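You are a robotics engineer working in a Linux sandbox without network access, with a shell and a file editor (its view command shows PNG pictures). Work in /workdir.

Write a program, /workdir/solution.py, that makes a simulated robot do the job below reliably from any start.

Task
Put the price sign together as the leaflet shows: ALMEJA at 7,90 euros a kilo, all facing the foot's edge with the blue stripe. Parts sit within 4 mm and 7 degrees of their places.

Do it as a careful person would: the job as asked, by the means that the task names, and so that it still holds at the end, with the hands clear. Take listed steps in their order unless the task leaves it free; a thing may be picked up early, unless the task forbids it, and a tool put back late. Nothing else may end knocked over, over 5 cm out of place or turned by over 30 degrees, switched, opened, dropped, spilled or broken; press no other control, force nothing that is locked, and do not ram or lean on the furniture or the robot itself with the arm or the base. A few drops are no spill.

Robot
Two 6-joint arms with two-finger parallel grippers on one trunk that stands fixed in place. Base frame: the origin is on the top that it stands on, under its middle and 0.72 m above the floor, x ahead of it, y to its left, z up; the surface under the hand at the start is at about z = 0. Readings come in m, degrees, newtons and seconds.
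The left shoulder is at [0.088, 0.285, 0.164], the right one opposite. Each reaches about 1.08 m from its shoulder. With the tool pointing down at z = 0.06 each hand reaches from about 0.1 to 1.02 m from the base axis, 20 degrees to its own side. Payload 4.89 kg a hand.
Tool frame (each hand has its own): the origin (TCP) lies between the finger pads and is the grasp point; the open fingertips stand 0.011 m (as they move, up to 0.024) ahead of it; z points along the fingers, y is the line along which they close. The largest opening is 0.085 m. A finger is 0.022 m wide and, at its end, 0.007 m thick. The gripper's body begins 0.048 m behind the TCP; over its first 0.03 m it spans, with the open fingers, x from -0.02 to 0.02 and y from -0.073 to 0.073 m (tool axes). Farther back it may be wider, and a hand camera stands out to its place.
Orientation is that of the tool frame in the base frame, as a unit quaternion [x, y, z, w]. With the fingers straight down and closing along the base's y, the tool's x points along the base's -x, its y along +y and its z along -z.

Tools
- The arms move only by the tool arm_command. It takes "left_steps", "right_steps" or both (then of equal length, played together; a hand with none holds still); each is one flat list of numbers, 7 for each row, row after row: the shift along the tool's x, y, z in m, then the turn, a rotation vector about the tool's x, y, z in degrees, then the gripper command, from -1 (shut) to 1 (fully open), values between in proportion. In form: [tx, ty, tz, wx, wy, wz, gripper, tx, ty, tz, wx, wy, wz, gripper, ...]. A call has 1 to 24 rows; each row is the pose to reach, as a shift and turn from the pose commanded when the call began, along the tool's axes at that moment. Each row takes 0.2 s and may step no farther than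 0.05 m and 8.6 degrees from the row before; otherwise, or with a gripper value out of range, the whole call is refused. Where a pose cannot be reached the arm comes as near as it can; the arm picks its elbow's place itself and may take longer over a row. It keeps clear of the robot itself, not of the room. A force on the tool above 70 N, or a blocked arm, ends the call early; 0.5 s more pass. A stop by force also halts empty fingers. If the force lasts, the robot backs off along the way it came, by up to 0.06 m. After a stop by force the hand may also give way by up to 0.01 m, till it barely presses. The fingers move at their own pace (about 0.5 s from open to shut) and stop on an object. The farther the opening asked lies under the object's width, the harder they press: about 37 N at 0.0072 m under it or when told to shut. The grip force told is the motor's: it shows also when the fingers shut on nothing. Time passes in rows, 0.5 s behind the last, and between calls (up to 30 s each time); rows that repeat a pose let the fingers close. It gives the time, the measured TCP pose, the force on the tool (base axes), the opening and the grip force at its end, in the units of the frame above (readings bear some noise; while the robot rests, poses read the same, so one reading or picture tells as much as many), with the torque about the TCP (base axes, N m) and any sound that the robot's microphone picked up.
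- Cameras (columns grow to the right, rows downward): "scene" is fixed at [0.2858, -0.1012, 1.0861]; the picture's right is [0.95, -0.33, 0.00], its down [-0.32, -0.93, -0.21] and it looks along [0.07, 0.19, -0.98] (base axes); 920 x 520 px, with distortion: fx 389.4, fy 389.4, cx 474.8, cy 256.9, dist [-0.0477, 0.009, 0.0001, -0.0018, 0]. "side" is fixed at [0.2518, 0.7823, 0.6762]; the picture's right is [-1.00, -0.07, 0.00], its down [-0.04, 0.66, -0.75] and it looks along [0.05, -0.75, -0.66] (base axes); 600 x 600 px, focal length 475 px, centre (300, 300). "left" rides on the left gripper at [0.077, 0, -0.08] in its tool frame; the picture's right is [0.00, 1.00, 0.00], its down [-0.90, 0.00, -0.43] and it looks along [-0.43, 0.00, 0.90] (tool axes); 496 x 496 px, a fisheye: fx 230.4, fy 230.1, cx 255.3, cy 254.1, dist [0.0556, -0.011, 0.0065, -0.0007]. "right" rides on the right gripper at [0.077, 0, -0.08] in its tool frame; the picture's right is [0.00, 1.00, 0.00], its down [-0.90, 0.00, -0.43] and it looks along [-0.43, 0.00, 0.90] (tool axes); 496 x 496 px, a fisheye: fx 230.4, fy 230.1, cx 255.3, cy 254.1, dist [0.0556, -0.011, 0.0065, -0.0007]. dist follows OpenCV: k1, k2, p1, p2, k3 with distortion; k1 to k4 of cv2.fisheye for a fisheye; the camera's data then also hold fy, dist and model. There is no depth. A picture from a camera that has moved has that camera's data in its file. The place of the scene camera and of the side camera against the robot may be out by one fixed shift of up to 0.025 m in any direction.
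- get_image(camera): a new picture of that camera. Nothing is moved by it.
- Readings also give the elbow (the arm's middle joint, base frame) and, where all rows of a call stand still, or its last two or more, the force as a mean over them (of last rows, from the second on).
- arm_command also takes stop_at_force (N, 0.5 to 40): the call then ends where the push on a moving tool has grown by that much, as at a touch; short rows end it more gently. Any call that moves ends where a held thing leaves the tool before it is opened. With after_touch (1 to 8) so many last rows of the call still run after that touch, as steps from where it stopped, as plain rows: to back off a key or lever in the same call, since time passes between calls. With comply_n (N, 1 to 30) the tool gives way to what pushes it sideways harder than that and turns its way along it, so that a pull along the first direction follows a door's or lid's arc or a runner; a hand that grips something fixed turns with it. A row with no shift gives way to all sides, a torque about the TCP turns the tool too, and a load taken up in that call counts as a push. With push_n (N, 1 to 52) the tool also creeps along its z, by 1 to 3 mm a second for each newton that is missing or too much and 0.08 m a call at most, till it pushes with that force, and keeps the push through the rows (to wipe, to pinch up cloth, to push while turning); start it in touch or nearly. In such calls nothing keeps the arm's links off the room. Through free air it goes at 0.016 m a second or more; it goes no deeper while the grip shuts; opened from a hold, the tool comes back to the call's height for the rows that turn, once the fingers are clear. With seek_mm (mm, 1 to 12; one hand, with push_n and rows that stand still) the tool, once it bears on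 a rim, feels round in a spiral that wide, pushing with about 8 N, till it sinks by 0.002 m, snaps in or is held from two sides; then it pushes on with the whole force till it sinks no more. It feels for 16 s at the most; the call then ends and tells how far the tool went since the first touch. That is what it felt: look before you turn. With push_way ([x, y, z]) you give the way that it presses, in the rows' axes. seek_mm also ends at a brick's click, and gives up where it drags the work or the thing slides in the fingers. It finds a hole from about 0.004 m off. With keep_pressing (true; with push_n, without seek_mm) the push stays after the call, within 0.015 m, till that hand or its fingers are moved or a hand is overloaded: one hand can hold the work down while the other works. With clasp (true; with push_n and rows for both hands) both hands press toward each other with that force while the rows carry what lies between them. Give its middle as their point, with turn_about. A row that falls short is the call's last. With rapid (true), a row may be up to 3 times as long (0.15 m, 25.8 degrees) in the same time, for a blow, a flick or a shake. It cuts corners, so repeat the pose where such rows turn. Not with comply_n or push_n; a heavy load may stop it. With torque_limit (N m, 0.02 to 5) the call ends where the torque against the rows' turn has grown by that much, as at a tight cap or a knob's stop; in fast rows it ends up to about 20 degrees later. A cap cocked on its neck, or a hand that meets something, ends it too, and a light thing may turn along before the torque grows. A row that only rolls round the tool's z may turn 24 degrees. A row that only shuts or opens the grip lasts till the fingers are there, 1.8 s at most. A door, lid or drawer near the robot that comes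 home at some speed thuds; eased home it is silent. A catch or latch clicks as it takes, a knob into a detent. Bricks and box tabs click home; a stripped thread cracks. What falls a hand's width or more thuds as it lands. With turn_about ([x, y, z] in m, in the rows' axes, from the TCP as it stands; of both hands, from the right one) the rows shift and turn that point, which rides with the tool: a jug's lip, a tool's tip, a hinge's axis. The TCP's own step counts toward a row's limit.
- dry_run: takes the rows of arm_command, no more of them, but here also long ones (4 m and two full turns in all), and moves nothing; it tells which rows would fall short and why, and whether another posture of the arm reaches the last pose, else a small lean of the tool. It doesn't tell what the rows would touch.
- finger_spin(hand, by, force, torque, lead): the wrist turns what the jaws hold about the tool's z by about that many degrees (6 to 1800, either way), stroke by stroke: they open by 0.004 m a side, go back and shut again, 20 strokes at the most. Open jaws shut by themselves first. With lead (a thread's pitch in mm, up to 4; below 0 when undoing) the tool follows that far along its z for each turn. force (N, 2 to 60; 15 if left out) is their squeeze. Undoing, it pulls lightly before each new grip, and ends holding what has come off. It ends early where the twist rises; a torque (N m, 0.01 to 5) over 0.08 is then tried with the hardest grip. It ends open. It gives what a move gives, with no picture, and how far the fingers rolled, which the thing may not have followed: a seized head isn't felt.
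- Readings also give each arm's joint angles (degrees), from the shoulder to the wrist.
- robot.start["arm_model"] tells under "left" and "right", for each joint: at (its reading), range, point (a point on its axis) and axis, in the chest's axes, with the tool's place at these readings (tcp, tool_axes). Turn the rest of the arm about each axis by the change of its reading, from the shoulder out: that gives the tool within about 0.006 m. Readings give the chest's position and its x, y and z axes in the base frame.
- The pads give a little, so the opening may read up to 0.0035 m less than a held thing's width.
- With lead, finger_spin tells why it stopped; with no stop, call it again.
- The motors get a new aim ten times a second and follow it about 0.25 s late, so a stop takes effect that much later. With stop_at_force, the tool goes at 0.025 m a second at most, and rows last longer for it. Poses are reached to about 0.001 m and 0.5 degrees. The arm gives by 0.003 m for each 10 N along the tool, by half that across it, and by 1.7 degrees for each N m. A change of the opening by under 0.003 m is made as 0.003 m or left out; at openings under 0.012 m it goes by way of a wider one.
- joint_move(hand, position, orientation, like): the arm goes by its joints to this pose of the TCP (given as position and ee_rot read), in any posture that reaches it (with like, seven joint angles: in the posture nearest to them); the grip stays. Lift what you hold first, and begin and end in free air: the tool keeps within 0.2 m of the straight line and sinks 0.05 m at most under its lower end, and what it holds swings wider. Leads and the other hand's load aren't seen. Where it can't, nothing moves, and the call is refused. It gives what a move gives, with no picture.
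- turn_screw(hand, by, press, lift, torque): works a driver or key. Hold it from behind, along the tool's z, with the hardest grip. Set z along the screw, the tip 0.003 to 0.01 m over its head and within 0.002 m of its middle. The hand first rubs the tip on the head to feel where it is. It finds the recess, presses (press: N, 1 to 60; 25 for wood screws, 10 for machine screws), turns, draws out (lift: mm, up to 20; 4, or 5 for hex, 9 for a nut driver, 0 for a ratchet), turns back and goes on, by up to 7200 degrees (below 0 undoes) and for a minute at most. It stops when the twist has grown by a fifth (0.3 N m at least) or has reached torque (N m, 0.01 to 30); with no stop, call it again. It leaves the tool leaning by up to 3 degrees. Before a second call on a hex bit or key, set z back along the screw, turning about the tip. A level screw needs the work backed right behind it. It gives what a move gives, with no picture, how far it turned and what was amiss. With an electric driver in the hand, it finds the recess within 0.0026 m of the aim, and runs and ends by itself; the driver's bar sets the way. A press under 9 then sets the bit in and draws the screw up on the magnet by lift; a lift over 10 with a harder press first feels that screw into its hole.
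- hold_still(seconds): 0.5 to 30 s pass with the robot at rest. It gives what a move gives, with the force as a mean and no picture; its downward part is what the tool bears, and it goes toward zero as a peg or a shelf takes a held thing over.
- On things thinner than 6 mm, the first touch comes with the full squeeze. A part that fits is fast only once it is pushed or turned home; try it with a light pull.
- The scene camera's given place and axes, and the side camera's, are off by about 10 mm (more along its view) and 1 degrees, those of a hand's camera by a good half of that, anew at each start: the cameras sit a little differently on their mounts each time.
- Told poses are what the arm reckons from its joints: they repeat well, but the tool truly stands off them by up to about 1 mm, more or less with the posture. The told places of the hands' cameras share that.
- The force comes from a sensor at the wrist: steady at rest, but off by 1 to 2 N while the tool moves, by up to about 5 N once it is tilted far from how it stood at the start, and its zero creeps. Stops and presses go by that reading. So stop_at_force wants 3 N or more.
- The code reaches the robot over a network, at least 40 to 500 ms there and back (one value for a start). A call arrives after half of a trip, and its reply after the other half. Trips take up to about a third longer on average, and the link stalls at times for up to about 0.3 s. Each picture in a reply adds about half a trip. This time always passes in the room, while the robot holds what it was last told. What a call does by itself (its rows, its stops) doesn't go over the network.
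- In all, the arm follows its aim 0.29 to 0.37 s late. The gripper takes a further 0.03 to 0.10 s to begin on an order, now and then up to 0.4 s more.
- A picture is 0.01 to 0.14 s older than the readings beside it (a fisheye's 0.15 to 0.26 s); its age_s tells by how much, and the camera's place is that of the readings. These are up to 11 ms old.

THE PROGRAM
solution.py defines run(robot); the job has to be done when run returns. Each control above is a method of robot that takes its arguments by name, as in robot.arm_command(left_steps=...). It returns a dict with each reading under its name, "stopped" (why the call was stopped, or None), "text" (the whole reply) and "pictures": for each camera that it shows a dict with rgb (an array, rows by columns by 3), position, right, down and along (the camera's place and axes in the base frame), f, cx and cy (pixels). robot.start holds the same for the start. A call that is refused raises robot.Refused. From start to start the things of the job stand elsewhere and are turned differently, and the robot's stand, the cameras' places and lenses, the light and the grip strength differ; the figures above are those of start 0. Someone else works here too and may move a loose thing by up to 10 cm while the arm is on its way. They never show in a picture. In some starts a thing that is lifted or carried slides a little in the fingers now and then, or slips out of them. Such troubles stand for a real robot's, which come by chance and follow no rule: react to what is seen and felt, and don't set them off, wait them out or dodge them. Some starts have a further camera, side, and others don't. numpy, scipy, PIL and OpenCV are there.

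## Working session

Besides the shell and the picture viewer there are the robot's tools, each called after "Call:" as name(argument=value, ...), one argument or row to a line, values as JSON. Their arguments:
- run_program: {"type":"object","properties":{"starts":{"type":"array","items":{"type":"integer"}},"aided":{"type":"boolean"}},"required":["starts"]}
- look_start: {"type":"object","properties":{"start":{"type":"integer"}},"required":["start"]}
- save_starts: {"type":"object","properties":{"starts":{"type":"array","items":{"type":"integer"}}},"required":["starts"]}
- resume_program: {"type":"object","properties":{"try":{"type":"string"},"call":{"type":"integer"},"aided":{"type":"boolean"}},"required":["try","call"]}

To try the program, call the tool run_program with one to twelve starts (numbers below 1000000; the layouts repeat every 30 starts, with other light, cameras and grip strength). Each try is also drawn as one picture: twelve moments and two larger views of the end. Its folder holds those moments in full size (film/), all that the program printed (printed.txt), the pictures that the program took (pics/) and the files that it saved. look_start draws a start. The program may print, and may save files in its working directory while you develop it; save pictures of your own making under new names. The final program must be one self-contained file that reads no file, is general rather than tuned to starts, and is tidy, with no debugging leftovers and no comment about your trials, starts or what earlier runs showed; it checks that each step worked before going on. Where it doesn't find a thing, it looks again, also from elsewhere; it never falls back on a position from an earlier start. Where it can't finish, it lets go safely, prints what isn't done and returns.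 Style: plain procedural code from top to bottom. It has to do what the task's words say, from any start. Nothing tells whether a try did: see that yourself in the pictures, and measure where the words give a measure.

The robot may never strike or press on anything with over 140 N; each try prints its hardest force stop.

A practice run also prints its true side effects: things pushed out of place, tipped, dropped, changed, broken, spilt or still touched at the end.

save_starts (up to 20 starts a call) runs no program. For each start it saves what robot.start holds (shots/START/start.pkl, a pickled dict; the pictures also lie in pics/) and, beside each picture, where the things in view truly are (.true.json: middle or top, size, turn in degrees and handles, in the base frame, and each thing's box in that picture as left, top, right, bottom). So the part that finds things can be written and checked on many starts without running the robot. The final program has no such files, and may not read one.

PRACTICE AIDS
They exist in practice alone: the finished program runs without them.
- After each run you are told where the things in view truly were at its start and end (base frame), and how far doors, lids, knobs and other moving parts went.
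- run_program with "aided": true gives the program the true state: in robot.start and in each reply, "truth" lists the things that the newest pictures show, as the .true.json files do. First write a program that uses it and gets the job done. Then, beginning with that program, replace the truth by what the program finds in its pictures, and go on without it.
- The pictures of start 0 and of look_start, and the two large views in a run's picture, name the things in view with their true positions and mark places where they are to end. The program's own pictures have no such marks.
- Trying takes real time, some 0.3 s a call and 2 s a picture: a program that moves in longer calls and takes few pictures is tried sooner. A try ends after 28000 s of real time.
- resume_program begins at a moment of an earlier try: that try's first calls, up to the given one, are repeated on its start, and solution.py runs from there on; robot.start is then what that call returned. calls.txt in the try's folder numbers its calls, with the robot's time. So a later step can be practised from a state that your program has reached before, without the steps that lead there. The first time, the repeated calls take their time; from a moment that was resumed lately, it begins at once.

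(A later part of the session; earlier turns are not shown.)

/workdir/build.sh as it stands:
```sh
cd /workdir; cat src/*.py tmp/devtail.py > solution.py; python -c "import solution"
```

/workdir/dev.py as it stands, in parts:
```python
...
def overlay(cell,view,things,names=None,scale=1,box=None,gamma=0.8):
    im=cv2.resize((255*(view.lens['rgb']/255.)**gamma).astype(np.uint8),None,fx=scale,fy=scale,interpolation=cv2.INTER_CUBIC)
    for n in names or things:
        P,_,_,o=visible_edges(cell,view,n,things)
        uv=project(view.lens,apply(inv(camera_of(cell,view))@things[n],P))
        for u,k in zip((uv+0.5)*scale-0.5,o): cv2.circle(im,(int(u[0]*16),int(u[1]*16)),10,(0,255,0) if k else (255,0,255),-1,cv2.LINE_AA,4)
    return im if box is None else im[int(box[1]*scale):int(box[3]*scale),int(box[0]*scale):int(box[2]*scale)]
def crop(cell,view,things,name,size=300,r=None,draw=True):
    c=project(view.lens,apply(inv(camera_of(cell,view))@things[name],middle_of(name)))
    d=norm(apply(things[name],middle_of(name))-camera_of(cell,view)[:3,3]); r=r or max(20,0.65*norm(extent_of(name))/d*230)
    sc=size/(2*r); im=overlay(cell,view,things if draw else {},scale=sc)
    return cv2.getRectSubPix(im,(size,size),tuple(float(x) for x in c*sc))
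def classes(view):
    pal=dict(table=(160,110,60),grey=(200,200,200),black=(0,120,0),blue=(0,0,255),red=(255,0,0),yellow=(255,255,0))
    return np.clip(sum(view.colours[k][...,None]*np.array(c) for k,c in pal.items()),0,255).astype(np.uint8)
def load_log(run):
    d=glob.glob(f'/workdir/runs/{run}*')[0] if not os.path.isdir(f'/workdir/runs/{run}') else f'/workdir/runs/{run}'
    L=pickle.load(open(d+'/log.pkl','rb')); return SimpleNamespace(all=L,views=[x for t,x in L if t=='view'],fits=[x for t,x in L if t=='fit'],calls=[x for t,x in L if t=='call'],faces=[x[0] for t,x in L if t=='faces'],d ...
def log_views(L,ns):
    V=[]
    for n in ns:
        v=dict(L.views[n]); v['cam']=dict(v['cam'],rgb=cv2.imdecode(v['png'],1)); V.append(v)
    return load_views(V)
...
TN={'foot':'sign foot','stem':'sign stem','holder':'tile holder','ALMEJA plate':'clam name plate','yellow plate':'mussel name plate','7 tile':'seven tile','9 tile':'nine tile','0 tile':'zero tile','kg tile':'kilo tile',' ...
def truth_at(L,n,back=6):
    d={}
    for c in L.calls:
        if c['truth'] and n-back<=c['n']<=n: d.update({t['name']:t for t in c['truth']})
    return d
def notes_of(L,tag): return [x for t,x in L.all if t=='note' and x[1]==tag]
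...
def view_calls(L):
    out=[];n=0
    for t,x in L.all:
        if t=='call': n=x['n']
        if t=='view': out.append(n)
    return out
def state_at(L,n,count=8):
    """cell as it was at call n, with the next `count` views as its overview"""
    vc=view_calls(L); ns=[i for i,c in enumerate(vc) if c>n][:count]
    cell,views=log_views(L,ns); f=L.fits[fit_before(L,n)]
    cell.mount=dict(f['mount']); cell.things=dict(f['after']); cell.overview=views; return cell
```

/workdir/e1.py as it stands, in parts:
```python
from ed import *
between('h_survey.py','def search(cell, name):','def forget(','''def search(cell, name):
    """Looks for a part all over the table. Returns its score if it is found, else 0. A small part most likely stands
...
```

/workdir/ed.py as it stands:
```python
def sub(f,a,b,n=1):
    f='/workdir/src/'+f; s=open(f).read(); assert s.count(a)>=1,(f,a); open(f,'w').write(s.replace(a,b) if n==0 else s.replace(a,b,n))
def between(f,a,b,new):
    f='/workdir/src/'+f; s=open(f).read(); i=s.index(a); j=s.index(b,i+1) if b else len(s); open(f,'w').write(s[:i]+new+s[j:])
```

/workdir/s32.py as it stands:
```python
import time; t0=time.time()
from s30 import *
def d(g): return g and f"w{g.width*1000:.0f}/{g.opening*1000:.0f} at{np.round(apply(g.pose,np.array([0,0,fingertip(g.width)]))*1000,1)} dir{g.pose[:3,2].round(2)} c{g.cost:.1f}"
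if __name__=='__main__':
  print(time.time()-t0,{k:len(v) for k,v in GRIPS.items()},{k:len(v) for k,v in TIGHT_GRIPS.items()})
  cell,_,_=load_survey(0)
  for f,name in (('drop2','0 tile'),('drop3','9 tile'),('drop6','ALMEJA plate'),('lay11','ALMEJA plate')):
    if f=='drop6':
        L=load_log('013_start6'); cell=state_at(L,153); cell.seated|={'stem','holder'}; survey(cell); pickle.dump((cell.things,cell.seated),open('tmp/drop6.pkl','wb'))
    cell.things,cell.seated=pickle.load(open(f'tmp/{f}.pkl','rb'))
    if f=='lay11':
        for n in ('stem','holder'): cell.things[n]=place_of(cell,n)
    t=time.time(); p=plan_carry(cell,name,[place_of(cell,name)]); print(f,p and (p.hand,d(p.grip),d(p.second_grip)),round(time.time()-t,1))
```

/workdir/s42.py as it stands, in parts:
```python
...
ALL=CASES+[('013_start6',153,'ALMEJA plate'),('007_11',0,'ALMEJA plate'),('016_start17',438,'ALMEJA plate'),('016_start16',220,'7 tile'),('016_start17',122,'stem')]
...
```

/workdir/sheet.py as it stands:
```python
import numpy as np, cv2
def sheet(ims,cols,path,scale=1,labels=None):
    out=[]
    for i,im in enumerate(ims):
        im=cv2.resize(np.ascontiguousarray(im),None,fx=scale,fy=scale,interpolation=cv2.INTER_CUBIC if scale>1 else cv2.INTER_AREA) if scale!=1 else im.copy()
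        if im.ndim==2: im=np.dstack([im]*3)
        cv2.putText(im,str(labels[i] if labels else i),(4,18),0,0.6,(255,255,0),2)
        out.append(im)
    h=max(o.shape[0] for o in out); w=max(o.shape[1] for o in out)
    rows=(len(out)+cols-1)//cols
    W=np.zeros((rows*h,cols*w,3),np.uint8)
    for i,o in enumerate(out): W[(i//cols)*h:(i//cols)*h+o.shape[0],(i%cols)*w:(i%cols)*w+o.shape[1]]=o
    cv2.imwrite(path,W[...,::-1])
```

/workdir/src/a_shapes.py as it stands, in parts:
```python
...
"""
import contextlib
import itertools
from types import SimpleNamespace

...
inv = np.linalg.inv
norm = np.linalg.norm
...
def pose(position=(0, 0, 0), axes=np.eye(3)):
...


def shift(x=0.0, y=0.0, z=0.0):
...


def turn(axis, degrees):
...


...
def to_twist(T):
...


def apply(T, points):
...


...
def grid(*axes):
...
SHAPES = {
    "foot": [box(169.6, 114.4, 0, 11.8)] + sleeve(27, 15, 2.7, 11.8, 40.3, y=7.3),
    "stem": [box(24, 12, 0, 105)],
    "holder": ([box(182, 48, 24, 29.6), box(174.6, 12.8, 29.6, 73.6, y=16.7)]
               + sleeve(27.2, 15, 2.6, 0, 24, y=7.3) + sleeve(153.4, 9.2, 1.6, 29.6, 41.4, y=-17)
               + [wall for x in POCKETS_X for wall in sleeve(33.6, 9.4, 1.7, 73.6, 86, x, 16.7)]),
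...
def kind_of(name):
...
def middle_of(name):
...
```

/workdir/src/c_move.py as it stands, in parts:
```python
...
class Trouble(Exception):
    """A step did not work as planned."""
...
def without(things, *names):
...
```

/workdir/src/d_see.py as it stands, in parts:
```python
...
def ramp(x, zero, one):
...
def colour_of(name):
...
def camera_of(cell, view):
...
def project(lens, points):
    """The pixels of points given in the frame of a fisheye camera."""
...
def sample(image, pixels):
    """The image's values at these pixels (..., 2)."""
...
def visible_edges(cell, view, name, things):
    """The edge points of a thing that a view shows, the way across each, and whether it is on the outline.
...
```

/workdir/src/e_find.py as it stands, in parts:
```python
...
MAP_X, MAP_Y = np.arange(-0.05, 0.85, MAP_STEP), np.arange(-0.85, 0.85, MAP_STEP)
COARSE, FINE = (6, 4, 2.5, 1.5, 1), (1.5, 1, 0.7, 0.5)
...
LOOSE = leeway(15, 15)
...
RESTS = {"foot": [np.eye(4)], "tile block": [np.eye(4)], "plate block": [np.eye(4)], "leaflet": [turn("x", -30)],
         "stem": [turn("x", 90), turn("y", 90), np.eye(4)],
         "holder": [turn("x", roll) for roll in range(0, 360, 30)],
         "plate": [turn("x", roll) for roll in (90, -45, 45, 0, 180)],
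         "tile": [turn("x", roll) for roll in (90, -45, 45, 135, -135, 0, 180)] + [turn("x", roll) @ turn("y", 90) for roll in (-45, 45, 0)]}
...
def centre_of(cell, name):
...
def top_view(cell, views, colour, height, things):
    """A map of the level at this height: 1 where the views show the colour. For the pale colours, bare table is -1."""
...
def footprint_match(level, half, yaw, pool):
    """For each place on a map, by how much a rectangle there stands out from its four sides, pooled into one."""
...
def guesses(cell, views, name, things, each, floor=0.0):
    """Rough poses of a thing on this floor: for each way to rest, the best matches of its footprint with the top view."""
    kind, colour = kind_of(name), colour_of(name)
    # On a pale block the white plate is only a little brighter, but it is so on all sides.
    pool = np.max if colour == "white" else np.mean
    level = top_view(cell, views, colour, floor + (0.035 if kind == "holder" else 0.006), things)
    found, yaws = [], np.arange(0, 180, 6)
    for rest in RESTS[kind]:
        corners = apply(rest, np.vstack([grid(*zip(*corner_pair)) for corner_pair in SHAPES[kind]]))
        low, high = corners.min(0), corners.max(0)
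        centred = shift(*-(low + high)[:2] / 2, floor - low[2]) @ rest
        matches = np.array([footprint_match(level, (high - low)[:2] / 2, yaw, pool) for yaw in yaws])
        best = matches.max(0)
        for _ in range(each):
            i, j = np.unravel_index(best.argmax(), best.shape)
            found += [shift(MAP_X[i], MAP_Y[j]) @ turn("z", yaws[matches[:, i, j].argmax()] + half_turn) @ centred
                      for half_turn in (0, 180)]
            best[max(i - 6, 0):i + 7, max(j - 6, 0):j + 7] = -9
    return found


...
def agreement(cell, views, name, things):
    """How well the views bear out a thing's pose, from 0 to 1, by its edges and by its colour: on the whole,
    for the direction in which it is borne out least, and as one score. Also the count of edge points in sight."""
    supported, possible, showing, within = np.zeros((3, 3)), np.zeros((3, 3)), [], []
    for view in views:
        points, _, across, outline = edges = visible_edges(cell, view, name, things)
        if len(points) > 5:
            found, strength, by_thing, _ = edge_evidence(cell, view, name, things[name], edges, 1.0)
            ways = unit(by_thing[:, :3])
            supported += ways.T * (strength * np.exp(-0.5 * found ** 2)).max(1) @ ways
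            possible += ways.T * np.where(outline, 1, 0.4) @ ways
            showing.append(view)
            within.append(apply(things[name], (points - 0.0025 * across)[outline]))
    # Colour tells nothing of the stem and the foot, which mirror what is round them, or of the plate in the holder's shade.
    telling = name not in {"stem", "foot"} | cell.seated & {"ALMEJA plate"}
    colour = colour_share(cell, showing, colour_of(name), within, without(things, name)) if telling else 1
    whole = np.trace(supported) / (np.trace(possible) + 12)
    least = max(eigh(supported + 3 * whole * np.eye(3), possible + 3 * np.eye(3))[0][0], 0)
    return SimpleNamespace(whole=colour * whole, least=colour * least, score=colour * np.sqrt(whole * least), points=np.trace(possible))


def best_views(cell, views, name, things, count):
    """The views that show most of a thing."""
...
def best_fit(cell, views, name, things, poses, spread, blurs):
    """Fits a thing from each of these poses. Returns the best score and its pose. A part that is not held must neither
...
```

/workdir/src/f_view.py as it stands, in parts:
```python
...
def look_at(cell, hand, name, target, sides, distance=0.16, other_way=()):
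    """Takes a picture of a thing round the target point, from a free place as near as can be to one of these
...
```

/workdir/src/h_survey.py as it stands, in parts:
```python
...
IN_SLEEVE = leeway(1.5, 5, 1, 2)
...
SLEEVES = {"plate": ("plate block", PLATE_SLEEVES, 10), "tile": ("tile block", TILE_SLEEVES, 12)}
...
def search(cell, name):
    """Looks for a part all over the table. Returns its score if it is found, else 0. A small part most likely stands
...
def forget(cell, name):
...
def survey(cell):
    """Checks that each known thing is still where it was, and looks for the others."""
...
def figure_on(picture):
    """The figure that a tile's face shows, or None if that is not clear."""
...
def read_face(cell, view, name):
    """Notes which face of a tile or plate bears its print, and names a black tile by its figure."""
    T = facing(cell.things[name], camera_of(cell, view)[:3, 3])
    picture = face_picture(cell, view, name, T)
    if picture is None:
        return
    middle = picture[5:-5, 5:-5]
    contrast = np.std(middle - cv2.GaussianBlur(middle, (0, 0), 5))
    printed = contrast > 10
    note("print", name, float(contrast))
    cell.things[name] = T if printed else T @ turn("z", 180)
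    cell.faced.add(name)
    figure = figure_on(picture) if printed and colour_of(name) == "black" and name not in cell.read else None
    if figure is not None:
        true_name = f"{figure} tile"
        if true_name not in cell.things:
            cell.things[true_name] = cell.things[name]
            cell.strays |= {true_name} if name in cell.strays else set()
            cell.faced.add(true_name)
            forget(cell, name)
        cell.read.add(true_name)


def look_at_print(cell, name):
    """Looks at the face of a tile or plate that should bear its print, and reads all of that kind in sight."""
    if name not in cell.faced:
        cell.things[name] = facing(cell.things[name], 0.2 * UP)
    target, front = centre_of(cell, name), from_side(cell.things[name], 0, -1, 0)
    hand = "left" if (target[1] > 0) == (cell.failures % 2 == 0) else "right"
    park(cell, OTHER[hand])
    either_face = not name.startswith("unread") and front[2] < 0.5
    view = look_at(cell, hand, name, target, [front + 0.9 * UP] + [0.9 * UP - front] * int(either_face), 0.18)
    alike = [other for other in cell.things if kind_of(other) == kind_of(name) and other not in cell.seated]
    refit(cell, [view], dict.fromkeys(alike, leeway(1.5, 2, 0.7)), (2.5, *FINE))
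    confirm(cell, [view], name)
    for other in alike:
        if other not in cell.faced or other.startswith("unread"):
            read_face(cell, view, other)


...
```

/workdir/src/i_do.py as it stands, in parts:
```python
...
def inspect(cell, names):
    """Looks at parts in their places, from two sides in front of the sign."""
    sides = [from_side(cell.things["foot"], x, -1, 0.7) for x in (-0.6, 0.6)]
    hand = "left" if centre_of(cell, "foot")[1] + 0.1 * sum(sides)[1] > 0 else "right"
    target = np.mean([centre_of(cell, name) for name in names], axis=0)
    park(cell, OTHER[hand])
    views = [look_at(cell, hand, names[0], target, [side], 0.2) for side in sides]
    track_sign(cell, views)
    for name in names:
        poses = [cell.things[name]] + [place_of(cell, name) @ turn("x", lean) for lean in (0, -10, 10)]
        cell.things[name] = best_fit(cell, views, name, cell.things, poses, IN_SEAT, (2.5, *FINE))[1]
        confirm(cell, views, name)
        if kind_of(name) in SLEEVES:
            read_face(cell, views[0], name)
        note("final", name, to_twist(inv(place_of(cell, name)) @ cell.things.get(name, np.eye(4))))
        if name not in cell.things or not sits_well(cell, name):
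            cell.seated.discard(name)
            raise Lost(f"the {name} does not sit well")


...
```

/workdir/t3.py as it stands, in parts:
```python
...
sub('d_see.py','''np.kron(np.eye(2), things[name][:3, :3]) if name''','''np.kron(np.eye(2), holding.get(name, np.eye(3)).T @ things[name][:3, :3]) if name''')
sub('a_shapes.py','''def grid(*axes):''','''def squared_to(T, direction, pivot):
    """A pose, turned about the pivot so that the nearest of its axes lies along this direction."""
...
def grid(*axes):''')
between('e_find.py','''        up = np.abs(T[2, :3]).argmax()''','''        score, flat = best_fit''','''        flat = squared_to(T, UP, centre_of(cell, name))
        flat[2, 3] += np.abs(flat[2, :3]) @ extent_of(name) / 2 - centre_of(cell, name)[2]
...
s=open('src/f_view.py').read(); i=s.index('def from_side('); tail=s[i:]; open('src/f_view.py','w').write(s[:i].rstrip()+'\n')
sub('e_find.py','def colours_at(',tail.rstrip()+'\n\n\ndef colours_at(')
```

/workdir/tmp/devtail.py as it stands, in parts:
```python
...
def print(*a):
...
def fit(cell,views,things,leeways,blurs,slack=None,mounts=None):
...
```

```bash
cd /workdir && export OMP_NUM_THREADS=1 && cat > s52.py <<'E'
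from dev import *
L=load_log('024_start52')
cell=state_at(L,113)
t=truth_at(L,150,36)
print(t['clam name plate'],t['plate block'],t['mussel name plate'])
B=cell.things['plate block']; c=np.array(t['clam name plate']['centre'])
print(apply(inv(B),c))
T=pose(c)@turn('z',t['clam name plate']['yaw'])@pose(-middle_of('plate'))
cell.things['ALMEJA plate']=T
print(to_twist(inv(B)@T))
ims=[crop(cell,v,cell.things,'ALMEJA plate',330,draw=False) for v in best_views(cell,cell.overview,'ALMEJA plate',cell.things,3)]
sheet(ims,3,'/workdir/tmp/s.png',1,['a','b','c'])
print(best_fit(cell,cell.overview,'ALMEJA plate',without(cell.things,'ALMEJA plate'),[T],LOOSE,COARSE))
E
python s52.py
```

```text
{'name': 'clam name plate', 'centre': [0.35, -0.293, 0.033], 'size': [0.17, 0.006, 0.046], 'yaw': -104.0, 'tilt': 0, 'foot_top_z': [0.01, 0.056]} {'name': 'plate block', 'centre': [0.276, -0.297, 0.02], 'size': [0.2, 0.25, 0.04], 'yaw': -101.0, 'tilt': 0, 'foot_top_z': [0.0, 0.04]} {'name': 'mussel name plate', 'centre': [0.286, -0.299, 0.033], 'size': [0.17, 0.006, 0.046], 'yaw': -101.0, 'tilt': 0, 'foot_top_z': [0.01, 0.056]}
[-0.01929185  0.07254492  0.03390951]
[-1.92928737e-02  7.25449538e-02  1.09095101e-02  5.89975599e-07
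  4.45924200e-05 -4.35489567e-02]
(np.float64(0.6074754313658494), array([[-0.23841573,  0.97087911,  0.02348827,  0.34657981],
       [-0.97116026, -0.23840464, -0.00331216, -0.29274166],
       [ 0.002384  , -0.02360054,  0.99971863,  0.01059872],
       [ 0.        ,  0.        ,  0.        ,  1.        ]]))
```

View /workdir/tmp/s.png

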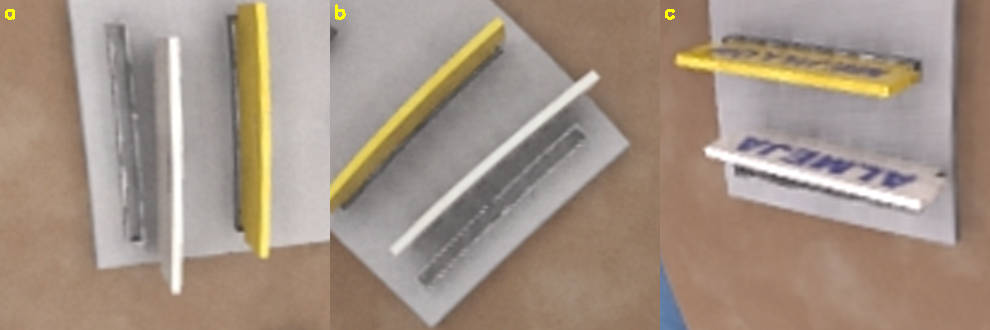

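```bash
cd /workdir && export OMP_NUM_THREADS=1 && cat s42.py; cat s38.py | head -40; cat > s53.py <<'E'
from dev import *
L=load_log('024_start52')
name='ALMEJA plate'
for n in (113,150,210,253,293):
    cell=state_at(L,n); cell.things.pop(name,None)
    c=np.array([0.35,-0.293,0.033])
    things=cell.things
    out=[]
    for h in (0.018,0.025,0.033,0.04,0.048,0.055):
        level=top_view(cell,cell.overview,'white',h,things)
        yaws=np.arange(0,180,6)
        m=np.array([footprint_match(level,np.array([0.085,0.003]),y,np.max) for y in yaws]); best=m.max(0)
        rank=None
        for k in range(6):
            i,j=np.unravel_index(best.argmax(),best.shape)
            if np.hypot(MAP_X[i]-c[0],MAP_Y[j]-c[1])<0.03 and rank is None: rank=(k,round(float(best[i,j]),2),round(MAP_X[i],3),round(MAP_Y[j],3),int(yaws[m[:,i,j].argmax()]))
            best[max(i - 6, 0):i + 7, max(j - 6, 0):j + 7] = -9
        out.append((h,rank))
    print(n,out)
E
python s53.py
```

```text
# re-run survey + planning on the hard landings
from s38 import *
from s32 import d
import dev
N=[]
def nt(tag,*a):
    if tag=='locate' and a[0]==name and a[2]: N.append('%.2f'%a[1])
dev.note=nt; dev.look_over_table=lambda cell:None
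ALL=CASES+[('013_start6',153,'ALMEJA plate'),('007_11',0,'ALMEJA plate'),('016_start17',438,'ALMEJA plate'),('016_start16',220,'7 tile'),('016_start17',122,'stem')]
def case(run,n,nm):
    global name; name=nm; N.clear()
    if run[:3]=='007':
        cell,views,tr=load_survey(int(run[4:])); cell.overview=views; survey(cell)
        for k in ('stem','holder'): cell.things[k]=place_of(cell,k)
        cell.seated|={'stem','holder'}; return cell,tr
    L=load_log(run); cell=state_at(L,n); tr={}; cell.calibrated=True
    for c in L.calls:
        if c['truth'] and n<c['n']<n+25: tr.update({t['name']:t for t in c['truth']})
    cell.seated|={k for k in STEPS if k in cell.things and k!=name and STEPS[k][0] in cell.things and cell.things[k][2,3]>0.005 and apart(cell.things[k],place_of(cell,k))[0]<0.006}|{'stem','holder'}
    if name!='foot': cell.things.pop(name,None)
    survey(cell)
    if name not in cell.things: search(cell,name)
    return cell,tr
if __name__=='__main__':
  for i in map(int,sys.argv[1:]):
    run,n,nm=ALL[i]; t0=time.time(); cell,tr=case(run,n,nm); t=tr[TN[nm]]
    if nm not in cell.things: print(i,run,nm,'NOT FOUND',N); continue
    print(i,run,nm,N,'err',((centre_of(cell,nm)-t['centre'])*1000).round(),'%.0fs'%(time.time()-t0),end=' ')
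    pickle.dump((cell.things,cell.seated),open(f'tmp/case{i}.pkl','wb'))
    if nm!='foot':
        t0=time.time(); p=plan_carry(cell,nm,[place_of(cell,nm)])
        if p: print('plan',p.hand,d(p.grip),'=>',d(p.second_grip),end=' ')
        else:
            p=plan_drag(cell,nm); print('drag',p and (p[0],d(p[1]),p[2].round(3)),end=' ')
            if p:
                cell.things[nm]=pose(p[2])@cell.things[nm]; p=plan_carry(cell,nm,[place_of(cell,nm)]); print('then',p and (p.hand,d(p.grip)),end=' ')
    print('%.0fs'%(time.time()-t0),flush=True)
from s37 import *
CASES=[('014_start9',470,'9 tile'),('014_start12',199,'7 tile'),('014_start12',373,'0 tile'),('014_start14',128,'ALMEJA plate'),('014_start14',435,'9 tile'),('014_start9',138,'ALMEJA plate'),('014_start14',395,'foot'),('014_start9',561,'0 tile')]
if __name__=='__main__':
  ims=[];lab=[]
  for run,n,name in CASES:
    L=load_log(run); cell=state_at(L,n); tr={}
    for c in L.calls:
        if c['truth'] and n<c['n']<n+25: tr.update({t['name']:t for t in c['truth']})
    t=tr[TN[name]]; p=np.array(t['centre']); print(run,n,name,t['centre'],t['yaw'],t['tilt'],cell.things.get('foot')[:2,3].round(3))
    def q(v):
        l=apply(inv(camera_of(cell,v)),p); return norm(l)+(0 if in_sight(camera_of(cell,v),p[None]+[0,0,0.01],v.robot,{k:T for k,T in cell.things.items() if k in('holder','leaflet')})[0] else 9)
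    v=min(cell.overview,key=q); l=apply(inv(camera_of(cell,v)),p); c=project(v.lens,l); r=0.13/norm(l)*230; sc=300/(2*r)
    im=overlay(cell,v,{},scale=sc); ims.append(cv2.getRectSubPix(im,(300,300),tuple(float(x) for x in c*sc))); lab.append(f'{run[9:]} #{n} {name[:6]}')
  sheet(ims,4,'tmp/s.png',1,lab)
113 [(0.018, None), (0.025, None), (0.033, None), (0.04, None), (0.048, (0, 2.05, np.float64(0.35), np.float64(-0.295), 78)), (0.055, (0, 2.72, np.float64(0.35), np.float64(-0.29), 78))]
150 [(0.018, None), (0.025, None), (0.033, (4, 1.06, np.float64(0.355), np.float64(-0.31), 78)), (0.04, None), (0.048, (0, 1.93, np.float64(0.35), np.float64(-0.295), 78)), (0.055, (0, 2.75, np.float64(0.35), np.float64(-0.29), 78))]
210 [(0.018, None), (0.025, None), (0.033, None), (0.04, None), (0.048, (0, 2.01, np.float64(0.345), np.float64(-0.3), 72)), (0.055, (0, 2.54, np.float64(0.345), np.float64(-0.295), 78))]
253 [(0.018, None), (0.025, None), (0.033, None), (0.04, None), (0.048, (0, 1.97, np.float64(0.35), np.float64(-0.295), 78)), (0.055, (0, 2.89, np.float64(0.35), np.float64(-0.29), 78))]
293 [(0.018, None), (0.025, None), (0.033, None), (0.04, None), (0.048, (0, 2.26, np.float64(0.35), np.float64(-0.295), 78)), (0.055, (0, 2.73, np.float64(0.35), np.float64(-0.29), 78))]
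```

```bash
cd /workdir && export OMP_NUM_THREADS=1 && python - <<'E'
from ed import *
sub('a_shapes.py','import contextlib\n','import contextlib\nimport functools\n')
sub('e_find.py','''    level = top_view(cell, views, colour, floor + (0.035 if kind == "holder" else 0.006), things)
''','''    level_at = functools.cache(lambda height: top_view(cell, views, colour, floor + height, things))
''')
sub('e_find.py','''        matches = np.array([footprint_match(level,''','''        on_edge = (high - low)[:2].min() < 0.013
        level = level_at(0.035 if kind == "holder" else round((high - low)[2] - 0.002, 3) if on_edge else 0.006)
        matches = np.array([footprint_match(level,''')
sub('h_survey.py','''    """Notes which face of a tile or plate bears its print, and names a black tile by its figure."""''',
'''    """Notes which face of a tile or plate bears its print, and names a black tile by its figure.
    Tells whether the view was good enough for that."""''')
sub('h_survey.py','''    if picture is None:
        return
''','''    if picture is None:
        return False
''')
between('h_survey.py','''    figure = figure_on(picture) if printed''','''def look_at_print''','''    if printed and colour_of(name) == "black" and name not in cell.read:
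        figure = figure_on(picture)
        if figure is None:
            return False
        true_name = f"{figure} tile"
        if true_name not in cell.things:
            cell.things[true_name] = cell.things[name]
            cell.strays |= {true_name} if name in cell.strays else set()
            cell.faced.add(true_name)
            cell.read.add(true_name)
            forget(cell, name)
        elif true_name == name:
            cell.read.add(name)
        return true_name in cell.read and (true_name == name or name not in cell.things)
    return True


''')
E
sed -n '/^def read_face/,/^def look_at_print/p' src/h_survey.py
```

```text
def read_face(cell, view, name):
    """Notes which face of a tile or plate bears its print, and names a black tile by its figure.
    Tells whether the view was good enough for that."""
    T = facing(cell.things[name], camera_of(cell, view)[:3, 3])
    picture = face_picture(cell, view, name, T)
    if picture is None:
        return False
    middle = picture[5:-5, 5:-5]
    contrast = np.std(middle - cv2.GaussianBlur(middle, (0, 0), 5))
    printed = contrast > 10
    note("print", name, float(contrast))
    cell.things[name] = T if printed else T @ turn("z", 180)
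    cell.faced.add(name)
    if printed and colour_of(name) == "black" and name not in cell.read:
        figure = figure_on(picture)
        if figure is None:
            return False
        true_name = f"{figure} tile"
        if true_name not in cell.things:
            cell.things[true_name] = cell.things[name]
            cell.strays |= {true_name} if name in cell.strays else set()
            cell.faced.add(true_name)
            cell.read.add(true_name)
            forget(cell, name)
        elif true_name == name:
            cell.read.add(name)
        return true_name in cell.read and (true_name == name or name not in cell.things)
    return True


def look_at_print(cell, name):
```

```bash
cd /workdir && export OMP_NUM_THREADS=1 && python - <<'E'
from ed import *
between('h_survey.py','''    if printed and colour_of(name) == "black" and name not''','''def look_at_print''','''    if not printed or colour_of(name) != "black" or name in cell.read:
        return True
    figure = figure_on(picture)
    true_name = f"{figure} tile"
    if figure is None or true_name in without(cell.things, name):
        return False
    if true_name != name:
        cell.things[true_name] = cell.things[name]
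        cell.strays |= {true_name} if name in cell.strays else set()
        cell.faced.add(true_name)
        forget(cell, name)
    cell.read.add(true_name)
    return True


''')
sub('i_do.py','''        if kind_of(name) in SLEEVES:
            read_face(cell, views[0], name)
''','''        if kind_of(name) in SLEEVES and not any(read_face(cell, view, name) for view in views):
            views.append(look_at(cell, hand, name, centre_of(cell, name), [sum(sides)], 0.2))
            if not read_face(cell, views[-1], name):
                raise Trouble(f"the print of the {name} is not to be seen")
''')
sub('i_do.py','''    """Looks at parts in their places, from two sides in front of the sign."""''','''    """Looks at parts in their places, from two sides in front of the sign, and reads their print."""''')
E
sh build.sh; (python s42.py 0 1 3 4 5 6 > tmp/o1.txt 2>&1 &) ; python s42.py 7 8 9 10 11 12 > tmp/o2.txt 2>&1; sleep 30; cat tmp/o1.txt tmp/o2.txt | cut -c1-220
cat > s54.py <<'E'
from dev import *
import dev
dev.note=lambda *a:None
L=load_log('024_start52'); name='ALMEJA plate'
for n in (113,150,210):
    cell=state_at(L,n); cell.seated|={'stem','holder'}; t=time.time()
    print(search(cell,name),centre_of(cell,name).round(3),time.time()-t)
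E
python s54.py
```

```text
0 014_start9 9 tile ['0.18', '0.49'] err [-1.  1.  0.] 26s drag ('right', 'w0/0 at[ 3.3  6.9 29.2] dir[ 0.5  -0.71 -0.5 ] c0.0', array([ 0.085, -0.03 ,  0.   ])) then ('right', 'w41/53 at[ 0.  -1.2 22. ] dir[ 0.   -0.87 
1 014_start12 7 tile ['0.23', '0.56'] err [ 0. -0. -2.] 15s drag ('left', 'w0/0 at[ 0.   3.5 32.5] dir[ 0. -1.  0.] c0.0', array([0.002, 0.12 , 0.   ])) then ('left', 'w41/53 at[ 0.   1.2 22. ] dir[ 0.   -0.5  -0.87] c0.
3 014_start14 ALMEJA plate ['0.19', '0.34', '0.73'] err [ 1. -1.  2.] 10s drag ('right', 'w0/0 at[ 0.   7.2 31.5] dir[ 0.   -0.91  0.42] c0.0', array([ 0.007, -0.12 , -0.   ])) then ('right', 'w46/58 at[ 0.  -1.2 23. ] d
4 014_start14 9 tile NOT FOUND ['0.29', '0.26']
5 014_start9 ALMEJA plate ['0.30', '0.44', '0.66'] err [-0.  0.  1.] 10s plan right w6/18 at[ 0.  0. 25.] dir[ 0.  0. -1.] c0.2 => None 2s
6 014_start14 foot ['0.65'] err [ 1. -1. -1.] 1s 1s
7 014_start9 0 tile ['0.63'] err [-0.  1.  0.] 18s drag ('left', 'w0/0 at[-3.1  5.3 29.4] dir[-0.3  -0.91 -0.3 ] c0.0', array([-0.031, -0.051,  0.   ])) then ('right', 'w41/53 at[ 0.  -1.2 38. ] dir[ 0. -1.  0.] c1.5') 6
8 013_start6 ALMEJA plate ['0.18', '0.20', '0.87'] err [-2. -1.  1.] 10s drag ('right', 'w0/0 at[-0.  -7.2 31.5] dir[0.   0.91 0.42] c0.0', array([-0.01,  0.12,  0.  ])) then ('right', 'w46/58 at[ 0.   1.2 23. ] dir[-0.5
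9 007_11 ALMEJA plate ['0.18', '0.37', '0.84'] err [-2.  0.  2.] 36s drag ('right', 'w0/0 at[ 0.   5.3 27.4] dir[ 0.   -0.91  0.42] c0.0', array([ 0.003, -0.09 , -0.   ])) then ('right', 'w46/58 at[ 0.  -1.2 23. ] dir[-0
10 016_start17 ALMEJA plate ['0.19', '0.39', '0.91'] err [-2. -0.  2.] 11s drag ('right', 'w0/0 at[-0.  -7.2 31.5] dir[0.   0.91 0.42] c0.0', array([ 0.01 , -0.059,  0.   ])) then ('right', 'w46/58 at[-40.    1.2  23. ] 
11 016_start16 7 tile NOT FOUND ['0.21', '0.35']
12 016_start17 stem ['0.53', '0.65'] err [-3. -1.  0.] 7s plan right w24/36 at[ 0.   1.5 52.5] dir[ 0. -1.  0.] c1.4 => w12/24 at[ 0.  0. 85.] dir[ 0.  0. -1.] c0.4 3s
0.6215428519244159 [ 0.347 -0.293  0.034] 10.93895149230957
0.5753597595139119 [ 0.348 -0.292  0.034] 11.359261274337769
0.6154269762931919 [ 0.348 -0.292  0.034] 11.230041265487671
```

```bash
cd /workdir && export OMP_NUM_THREADS=1 && mv src src_new && cp -r bak/src_023 src && python s42.py 11 | cut -c1-200; rm -r src; mv src_new src; cat > s55.py <<'E'
from s42 import *
run,n,name=ALL[11]
L=load_log(run); cell=state_at(L,n); tr={}
for c in L.calls:
    if c['truth'] and n<c['n']<n+25: tr.update({t['name']:t for t in c['truth']})
t=tr[TN[name]]; print(t); p=np.array(t['centre'])
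cell.things[name]=pose(p)@pose(-middle_of(name))
ims=[crop(cell,v,cell.things,name,300,draw=False) for v in best_views(cell,cell.overview,name,cell.things,3)]
sheet(ims,3,'/workdir/tmp/s.png',1,['a','b','c'])
E
python s55.py
```

```text
11 016_start16 7 tile ['0.38', '0.42'] err [-1. -4. -6.] 18s plan left w6/18 at[ 0.  0. 44.] dir[ 0.  0. -1.] c0.2 => None 2s
{'name': 'seven tile', 'centre': [0.288, 0.06, 0.037], 'size': [0.041, 0.006, 0.065], 'yaw': 78.0, 'tilt': 162, 'foot_top_z': [0.0, 0.074]}
```

View /workdir/tmp/s.png

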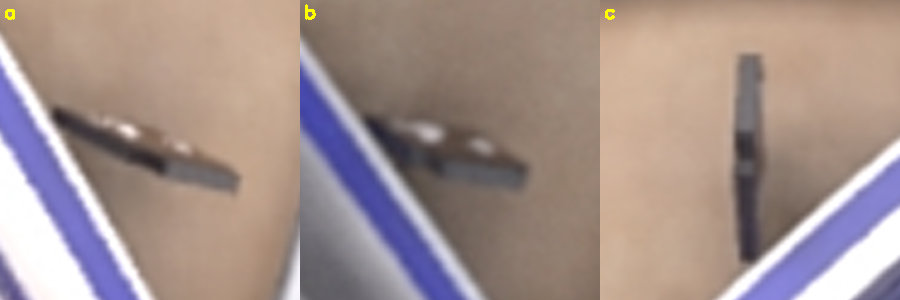

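```bash
cd /workdir && export OMP_NUM_THREADS=1 && python - <<'E'
from ed import *
between('e_find.py','''def guesses(''','''def colour_share''','''def best_matches(level, half, pool, count):
    """The level poses at which a rectangle stands out most from a map, well apart from each other."""
    yaws = np.arange(0, 180, 6)
    matches = np.array([footprint_match(level, half, yaw, pool) for yaw in yaws])
    best = matches.max(0)
    for _ in range(count):
        i, j = np.unravel_index(best.argmax(), best.shape)
        yield shift(MAP_X[i], MAP_Y[j]) @ turn("z", yaws[matches[:, i, j].argmax()])
        best[max(i - 6, 0):i + 7, max(j - 6, 0):j + 7] = -9


def guesses(cell, views, name, things, each, floor=0.0):
    """Rough poses of a thing on this floor: for each way to rest, the best matches of its footprint with the top view.
    What stands on an edge is also looked for at the level of its top."""
    kind, colour = kind_of(name), colour_of(name)
    # On a pale block the white plate is only a little brighter, but it is so on all sides.
    pool = np.max if colour == "white" else np.mean
    level_at = functools.cache(lambda height: top_view(cell, views, colour, floor + height, things))
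    found = []
    for rest in RESTS[kind]:
        corners = apply(rest, np.vstack([grid(*zip(*corner_pair)) for corner_pair in SHAPES[kind]]))
        low, high = corners.min(0), corners.max(0)
        size, centred = high - low, shift(*-(low + high)[:2] / 2, floor - low[2]) @ rest
        for height in [0.035 if kind == "holder" else 0.006] + [round(size[2] - 0.002, 3)] * int(size[:2].min() < 0.013):
            found += [T @ turn("z", half_turn) @ centred
                      for T in best_matches(level_at(height), size[:2] / 2, pool, each) for half_turn in (0, 180)]
    return found


''')
E
sh build.sh; (python s42.py 0 1 3 5 9 > tmp/o1.txt 2>&1 &) ; python s42.py 7 8 10 11 12 > tmp/o2.txt 2>&1; python s54.py; cat tmp/o1.txt tmp/o2.txt | cut -c1-100
```

```text
0.6215428519271772 [ 0.347 -0.293  0.034] 10.745123624801636
0.7397176609507929 [ 0.735 -0.078  0.023] 4.463524341583252
0.6885671835722471 [0.731 0.338 0.023] 4.384090185165405
0 014_start9 9 tile ['0.18', '0.48'] err [-1.  1.  0.] 33s drag ('right', 'w0/0 at[ 3.3  6.9 29.2] d
1 014_start12 7 tile ['0.23', '0.56'] err [ 0. -0. -2.] 18s drag ('left', 'w0/0 at[ 0.   3.5 32.5] d
3 014_start14 ALMEJA plate ['0.19', '0.34', '0.73'] err [ 1. -1.  2.] 12s drag ('right', 'w0/0 at[ 0
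5 014_start9 ALMEJA plate ['0.30', '0.44', '0.65'] err [-1.  1.  1.] 12s plan right w6/18 at[ 0.  0.
7 014_start9 0 tile ['0.63'] err [-0.  1.  0.] 21s drag ('left', 'w0/0 at[-3.1  5.3 29.4] dir[-0.3  
8 013_start6 ALMEJA plate ['0.18', '0.20', '0.87'] err [-2. -1.  1.] 13s drag ('right', 'w0/0 at[-0.
10 016_start17 ALMEJA plate ['0.19', '0.39', '0.91'] err [-2. -0.  2.] 12s drag ('right', 'w0/0 at[-
11 016_start16 7 tile ['0.38', '0.42'] err [-1. -4. -6.] 17s plan left w6/18 at[ 0.  0. 44.] dir[ 0.
12 016_start17 stem ['0.53', '0.65'] err [-3. -1.  0.] 9s plan right w24/36 at[ 0.   1.5 52.5] dir[ 
```

```bash
cd /workdir && export OMP_NUM_THREADS=1 && cat > s56.py <<'E'
from dev import *
import dev
dev.note=lambda *a:None
L=load_log('024_start52'); name='ALMEJA plate'; ims=[]
for n in (150,210):
    cell=state_at(L,n); cell.seated|={'stem','holder'}; t=time.time()
    print(search(cell,name),centre_of(cell,name).round(3),time.time()-t)
    vs=best_views(cell,cell.overview,name,cell.things,4); print(agreement(cell,vs,name,cell.things),[len(visible_edges(cell,v,name,cell.things)[0]) for v in vs])
    ims+=[cv2.resize(overlay(cell,vs[0],cell.things,[name]),(400,400))]
sheet(ims,2,'/workdir/tmp/s.png',1,['a','b'])
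E
python s56.py
```

```text
0.7397176609507929 [ 0.735 -0.078  0.023] 4.625725746154785
namespace(whole=np.float64(0.7397172988825205), least=np.float64(0.7397180230191214), score=np.float64(0.7397176609507323), points=np.float64(35.00000000000001)) [35, 0, 0, 0]
0.6885671835722471 [0.731 0.338 0.023] 4.669935464859009
namespace(whole=np.float64(0.6969213152401997), least=np.float64(0.6803131945082489), score=np.float64(0.6885671835717635), points=np.float64(28.400000000000002)) [29, 0, 0, 0]
```

View /workdir/tmp/s.png

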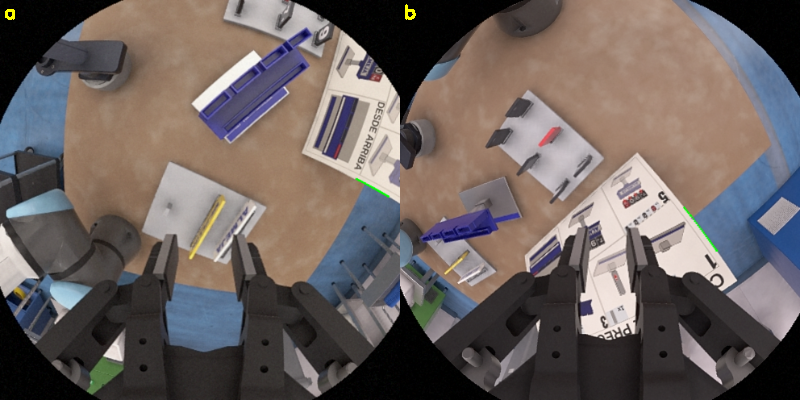

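```bash
cd /workdir && export OMP_NUM_THREADS=1 && python - <<'E'
from ed import *
sub('e_find.py','''    return SimpleNamespace(whole=colour * whole, least=colour * least, score=colour * np.sqrt(whole * least), points=np.trace(possible))
''','''    # One straight edge alone may belong to anything.
    score = colour * np.sqrt(whole * least) * ramp(np.linalg.eigvalsh(possible)[1], 0, 4)
    return SimpleNamespace(whole=colour * whole, least=colour * least, score=score, points=np.trace(possible))
''')
E
sed -i 's/(113,150,210)/(113,150,171,210,232,253,293,327)/' s54.py; sh build.sh; (python s42.py 0 1 3 5 9 7 > tmp/o1.txt 2>&1 &) ; python s54.py; python s42.py 8 10 11 12 > tmp/o2.txt 2>&1;  cat tmp/o1.txt tmp/o2.txt | cut -c1-100
```

```text
0.6215428519271772 [ 0.347 -0.293  0.034] 12.338788509368896
0.5753597595148748 [ 0.348 -0.292  0.034] 12.908264875411987
0.6611282923657498 [ 0.348 -0.292  0.033] 12.402250528335571
0.6154269762855619 [ 0.348 -0.292  0.034] 12.51345944404602
0.6140894435946967 [ 0.348 -0.293  0.034] 11.937013387680054
0.6004700913500544 [ 0.348 -0.293  0.034] 12.443008422851562
0.585433789639727 [ 0.348 -0.292  0.033] 12.202446699142456
0.6470394761458651 [ 0.348 -0.292  0.034] 12.108519315719604
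0 014_start9 9 tile ['0.18', '0.48'] err [-1.  1.  0.] 31s drag ('right', 'w0/0 at[ 3.3  6.9 29.2] d
1 014_start12 7 tile ['0.19', '0.56'] err [ 0. -0. -2.] 19s drag ('left', 'w0/0 at[ 0.   3.5 32.5] d
3 014_start14 ALMEJA plate ['0.19', '0.34', '0.73'] err [ 1. -1.  2.] 13s drag ('right', 'w0/0 at[ 0
5 014_start9 ALMEJA plate ['0.30', '0.44', '0.65'] err [-1.  1.  1.] 13s plan right w6/18 at[ 0.  0.
9 007_11 ALMEJA plate ['0.18', '0.37', '0.84'] err [-2.  0.  2.] 43s drag ('right', 'w0/0 at[-0.  -5
7 014_start9 0 tile ['0.63'] err [-0.  1.  0.] 21s drag ('left', 'w0/0 at[-3.1  5.3 29.4] dir[-0.3  
8 013_start6 ALMEJA plate ['0.18', '0.20', '0.87'] err [-2. -1.  1.] 13s drag ('right', 'w0/0 at[-0.
10 016_start17 ALMEJA plate ['0.19', '0.39', '0.91'] err [-2. -0.  2.] 13s drag ('right', 'w0/0 at[-
11 016_start16 7 tile ['0.38', '0.42'] err [-1. -4. -6.] 19s plan left w6/18 at[ 0.  0. 44.] dir[ 0.
12 016_start17 stem ['0.53', '0.65'] err [-3. -1.  0.] 10s plan right w24/36 at[ 0.   1.5 52.5] dir[
```

```bash
cd /workdir && export OMP_NUM_THREADS=1 && cat > s57.py <<'E'
from dev import *
import dev
dev.note=lambda *a:None; dev.look_over_table=lambda cell:None
runs={}
for d in sorted(glob.glob('runs/01[4-9]_*')+glob.glob('runs/02[0-4]_*')):
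    if os.path.exists(d+'/log.pkl'): runs[int(d.split('start')[1])%30]=d[5:]
for k in sorted(runs)[int(sys.argv[1])::2]:
    L=load_log(runs[k]); cell,views=log_views(L,range(8)); cell.overview=views; t0=time.time()
    n=view_calls(L)[7]; tr=truth_at(L,n,n)
    try: survey(cell)
    except Trouble as e: print(runs[k],e); continue
    errs={nm:round(1000*norm(centre_of(cell,nm)-tr[TN[nm]]['centre'])) if nm in cell.things else None for nm in ('foot','stem','holder','ALMEJA plate','yellow plate','kg tile') if TN[nm] in tr}
    print(k,runs[k],list(errs.values()),len(cell.things),'%.0fs'%(time.time()-t0),flush=True)
E
(python s57.py 0 > tmp/o1.txt 2>&1 &); python s57.py 1 > tmp/o2.txt 2>&1; sleep 20; sort -n tmp/o1.txt tmp/o2.txt
```

```text
0 024_start30 [0, 1, 2, 1, 1, 1] 14 19s
1 018_start1 [1, 4, 2, 2, 3, 2] 14 22s
2 022_start32 [2, 1, 1, 1, 1, 3] 14 18s
3 022_start33 [1, 2, 3, 2, 2, 2] 14 16s
4 021_start4 [2, 1, 0, 0, 1, 1] 14 18s
5 022_start35 [1, 0, 2, 2, 1, 1] 14 23s
6 022_start36 [2, 1, 1, 1, 1, 2] 14 19s
7 022_start37 [2, 1, 2, 2, None, 2] 13 43s
8 020_start8 [1, 2, 2, 1, 2, 1] 14 17s
9 023_start39 [1, 2, 2, 3, 3, 1] 14 17s
10 019_start10 [1, 1, 0, 1, 3, 2] 14 17s
11 022_start41 [1, 1, 1, 4, 2, 1] 14 46s
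12 023_start42 [1, 1, 3, 2, 2, 1] 14 17s
13 019_start13 [0, 1, 2, 1, 2, 2] 14 20s
14 023_start44 [1, 1, 1, 2, 1, 2] 14 20s
15 023_start45 [2, 2, 1, 1, 1, 1] 14 18s
16 023_start46 [2, 1, 1, 3, 1, 1] 14 18s
17 023_start47 [1, 2, 2, 2, 2, 2] 14 17s
18 017_start18 [2, 0, 1, 1, 2, 2] 14 20s
19 021_start19 [2, 1, 2, 2, 2, 1] 14 17s
20 020_start20 [0, 1, 1, 1, 1, 0] 14 18s
21 017_start21 [1, 1, 2, 1, 2, 2] 14 18s
22 024_start52 [2, 2, 2, 2, 3, 1] 14 18s
23 017_start23 [1, 1, 2, 2, 2, 1] 14 18s
24 017_start24 [0, 1, 1, 2, 2, 2] 14 18s
25 024_start55 [2, 2, 4, 2, 2, 1] 14 15s
26 018_start26 [2, 1, 1, 2, 2, 1] 14 18s
27 018_start27 [1, 1, 1, 1, 2, 1] 14 17s
28 024_start58 [1, 1, 1, 4, 1, 1] 14 19s
29 018_start29 [1, 3, 3, 2, 3, 1] 14 17s
```

```bash
cd /workdir && export OMP_NUM_THREADS=1 && cat > s58.py <<'E'
from dev import *
import dev
def nt(tag,*a):
    if tag=='locate' and 'plate' in a[0]: print(a)
dev.note=nt; dev.look_over_table=lambda cell:None
L=load_log('022_start37'); cell,views=log_views(L,range(8)); cell.overview=views
print([x for x in notes_of(L,'locate') if 'yellow' in x[2][0]][:6])
n=view_calls(L)[7]; tr=truth_at(L,n,n); survey(cell); t=tr['mussel name plate']; print(t)
name='yellow plate'
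cell.things[name]=pose(t['centre'])@turn('z',t['yaw'])@pose(-middle_of('plate'))
vs=best_views(cell,cell.overview,name,cell.things,4)
fit(cell,vs,cell.things,{name:IN_SLEEVE},(2.5,*FINE)); print(agreement(cell,vs,name,cell.things))
ims=[crop(cell,v,cell.things,name,250,draw=False) for v in vs]+[cv2.resize(classes(v),(250,250)) for v in vs]
sheet(ims,4,'/workdir/tmp/s.png',1,list('abcdefgh'))
E
python s58.py
```

```text
[]
('plate block', np.float64(0.7211791810618055), 1)
('yellow plate', np.float64(0.24075391498458912), 2)
('yellow plate', np.float64(0.2694339440291111), 44)
('yellow plate', np.float64(0.3251883053413673), 15)
('ALMEJA plate', np.float64(0.47430788134367907), 2)
('ALMEJA plate', np.float64(0.4627566627194761), 44)
('ALMEJA plate', np.float64(0.3811590067476575), 15)
{'name': 'mussel name plate', 'centre': [0.435, -0.263, 0.033], 'size': [0.17, 0.006, 0.046], 'yaw': -89.0, 'tilt': 0, 'foot_top_z': [0.01, 0.056]}
namespace(whole=np.float64(0.27943163825923045), least=np.float64(0.20698245184415362), score=np.float64(0.24049416959611336), points=np.float64(302.0000000000001))
```

View /workdir/tmp/s.png

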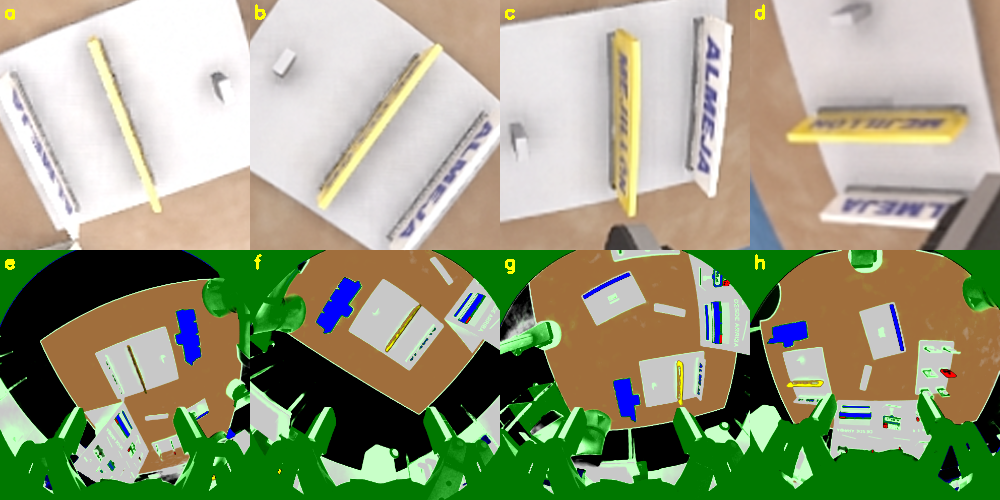

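```bash
cd /workdir && export OMP_NUM_THREADS=1 && cat >> s58.py <<'E'
for v in vs:
    points,_,across,outline=visible_edges(cell,v,name,cell.things)
    P=apply(cell.things[name],(points-0.0025*across)[outline]); px=project(v.lens,apply(inv(camera_of(cell,v)),P))
    rgb=sample(cv2.GaussianBlur(v.lens['rgb'].astype(np.float32),(0,0),0.6),px); l=np.log(rgb+8)
    print(np.median(rgb,0).round(),np.percentile(l[:,0]-l[:,2],[20,50,80]).round(2),np.percentile(l[:,0]+l[:,2]-2*l[:,1],[20,50,80]).round(2),sample(v.colours['yellow'],px).mean().round(2),cell.table_tint[v.hand].round(2))
E
python s58.py | tail -4
```

```text
[254. 253. 184.] [0.26 0.31 0.36] [-0.32 -0.28 -0.25] 0.11 [  0.41   0.   170.54]
[244. 225. 144.] [0.37 0.44 0.49] [-0.45 -0.33 -0.13] 0.34 [  0.41   0.   170.54]
[253. 250. 140.] [0.51 0.56 0.61] [-0.56 -0.53 -0.44] 0.75 [  0.41   0.   170.54]
[251. 234. 126.] [0.56 0.64 0.77] [-0.56 -0.51 -0.44] 0.84 [4.5000e-01 2.0000e-02 1.7429e+02]
```

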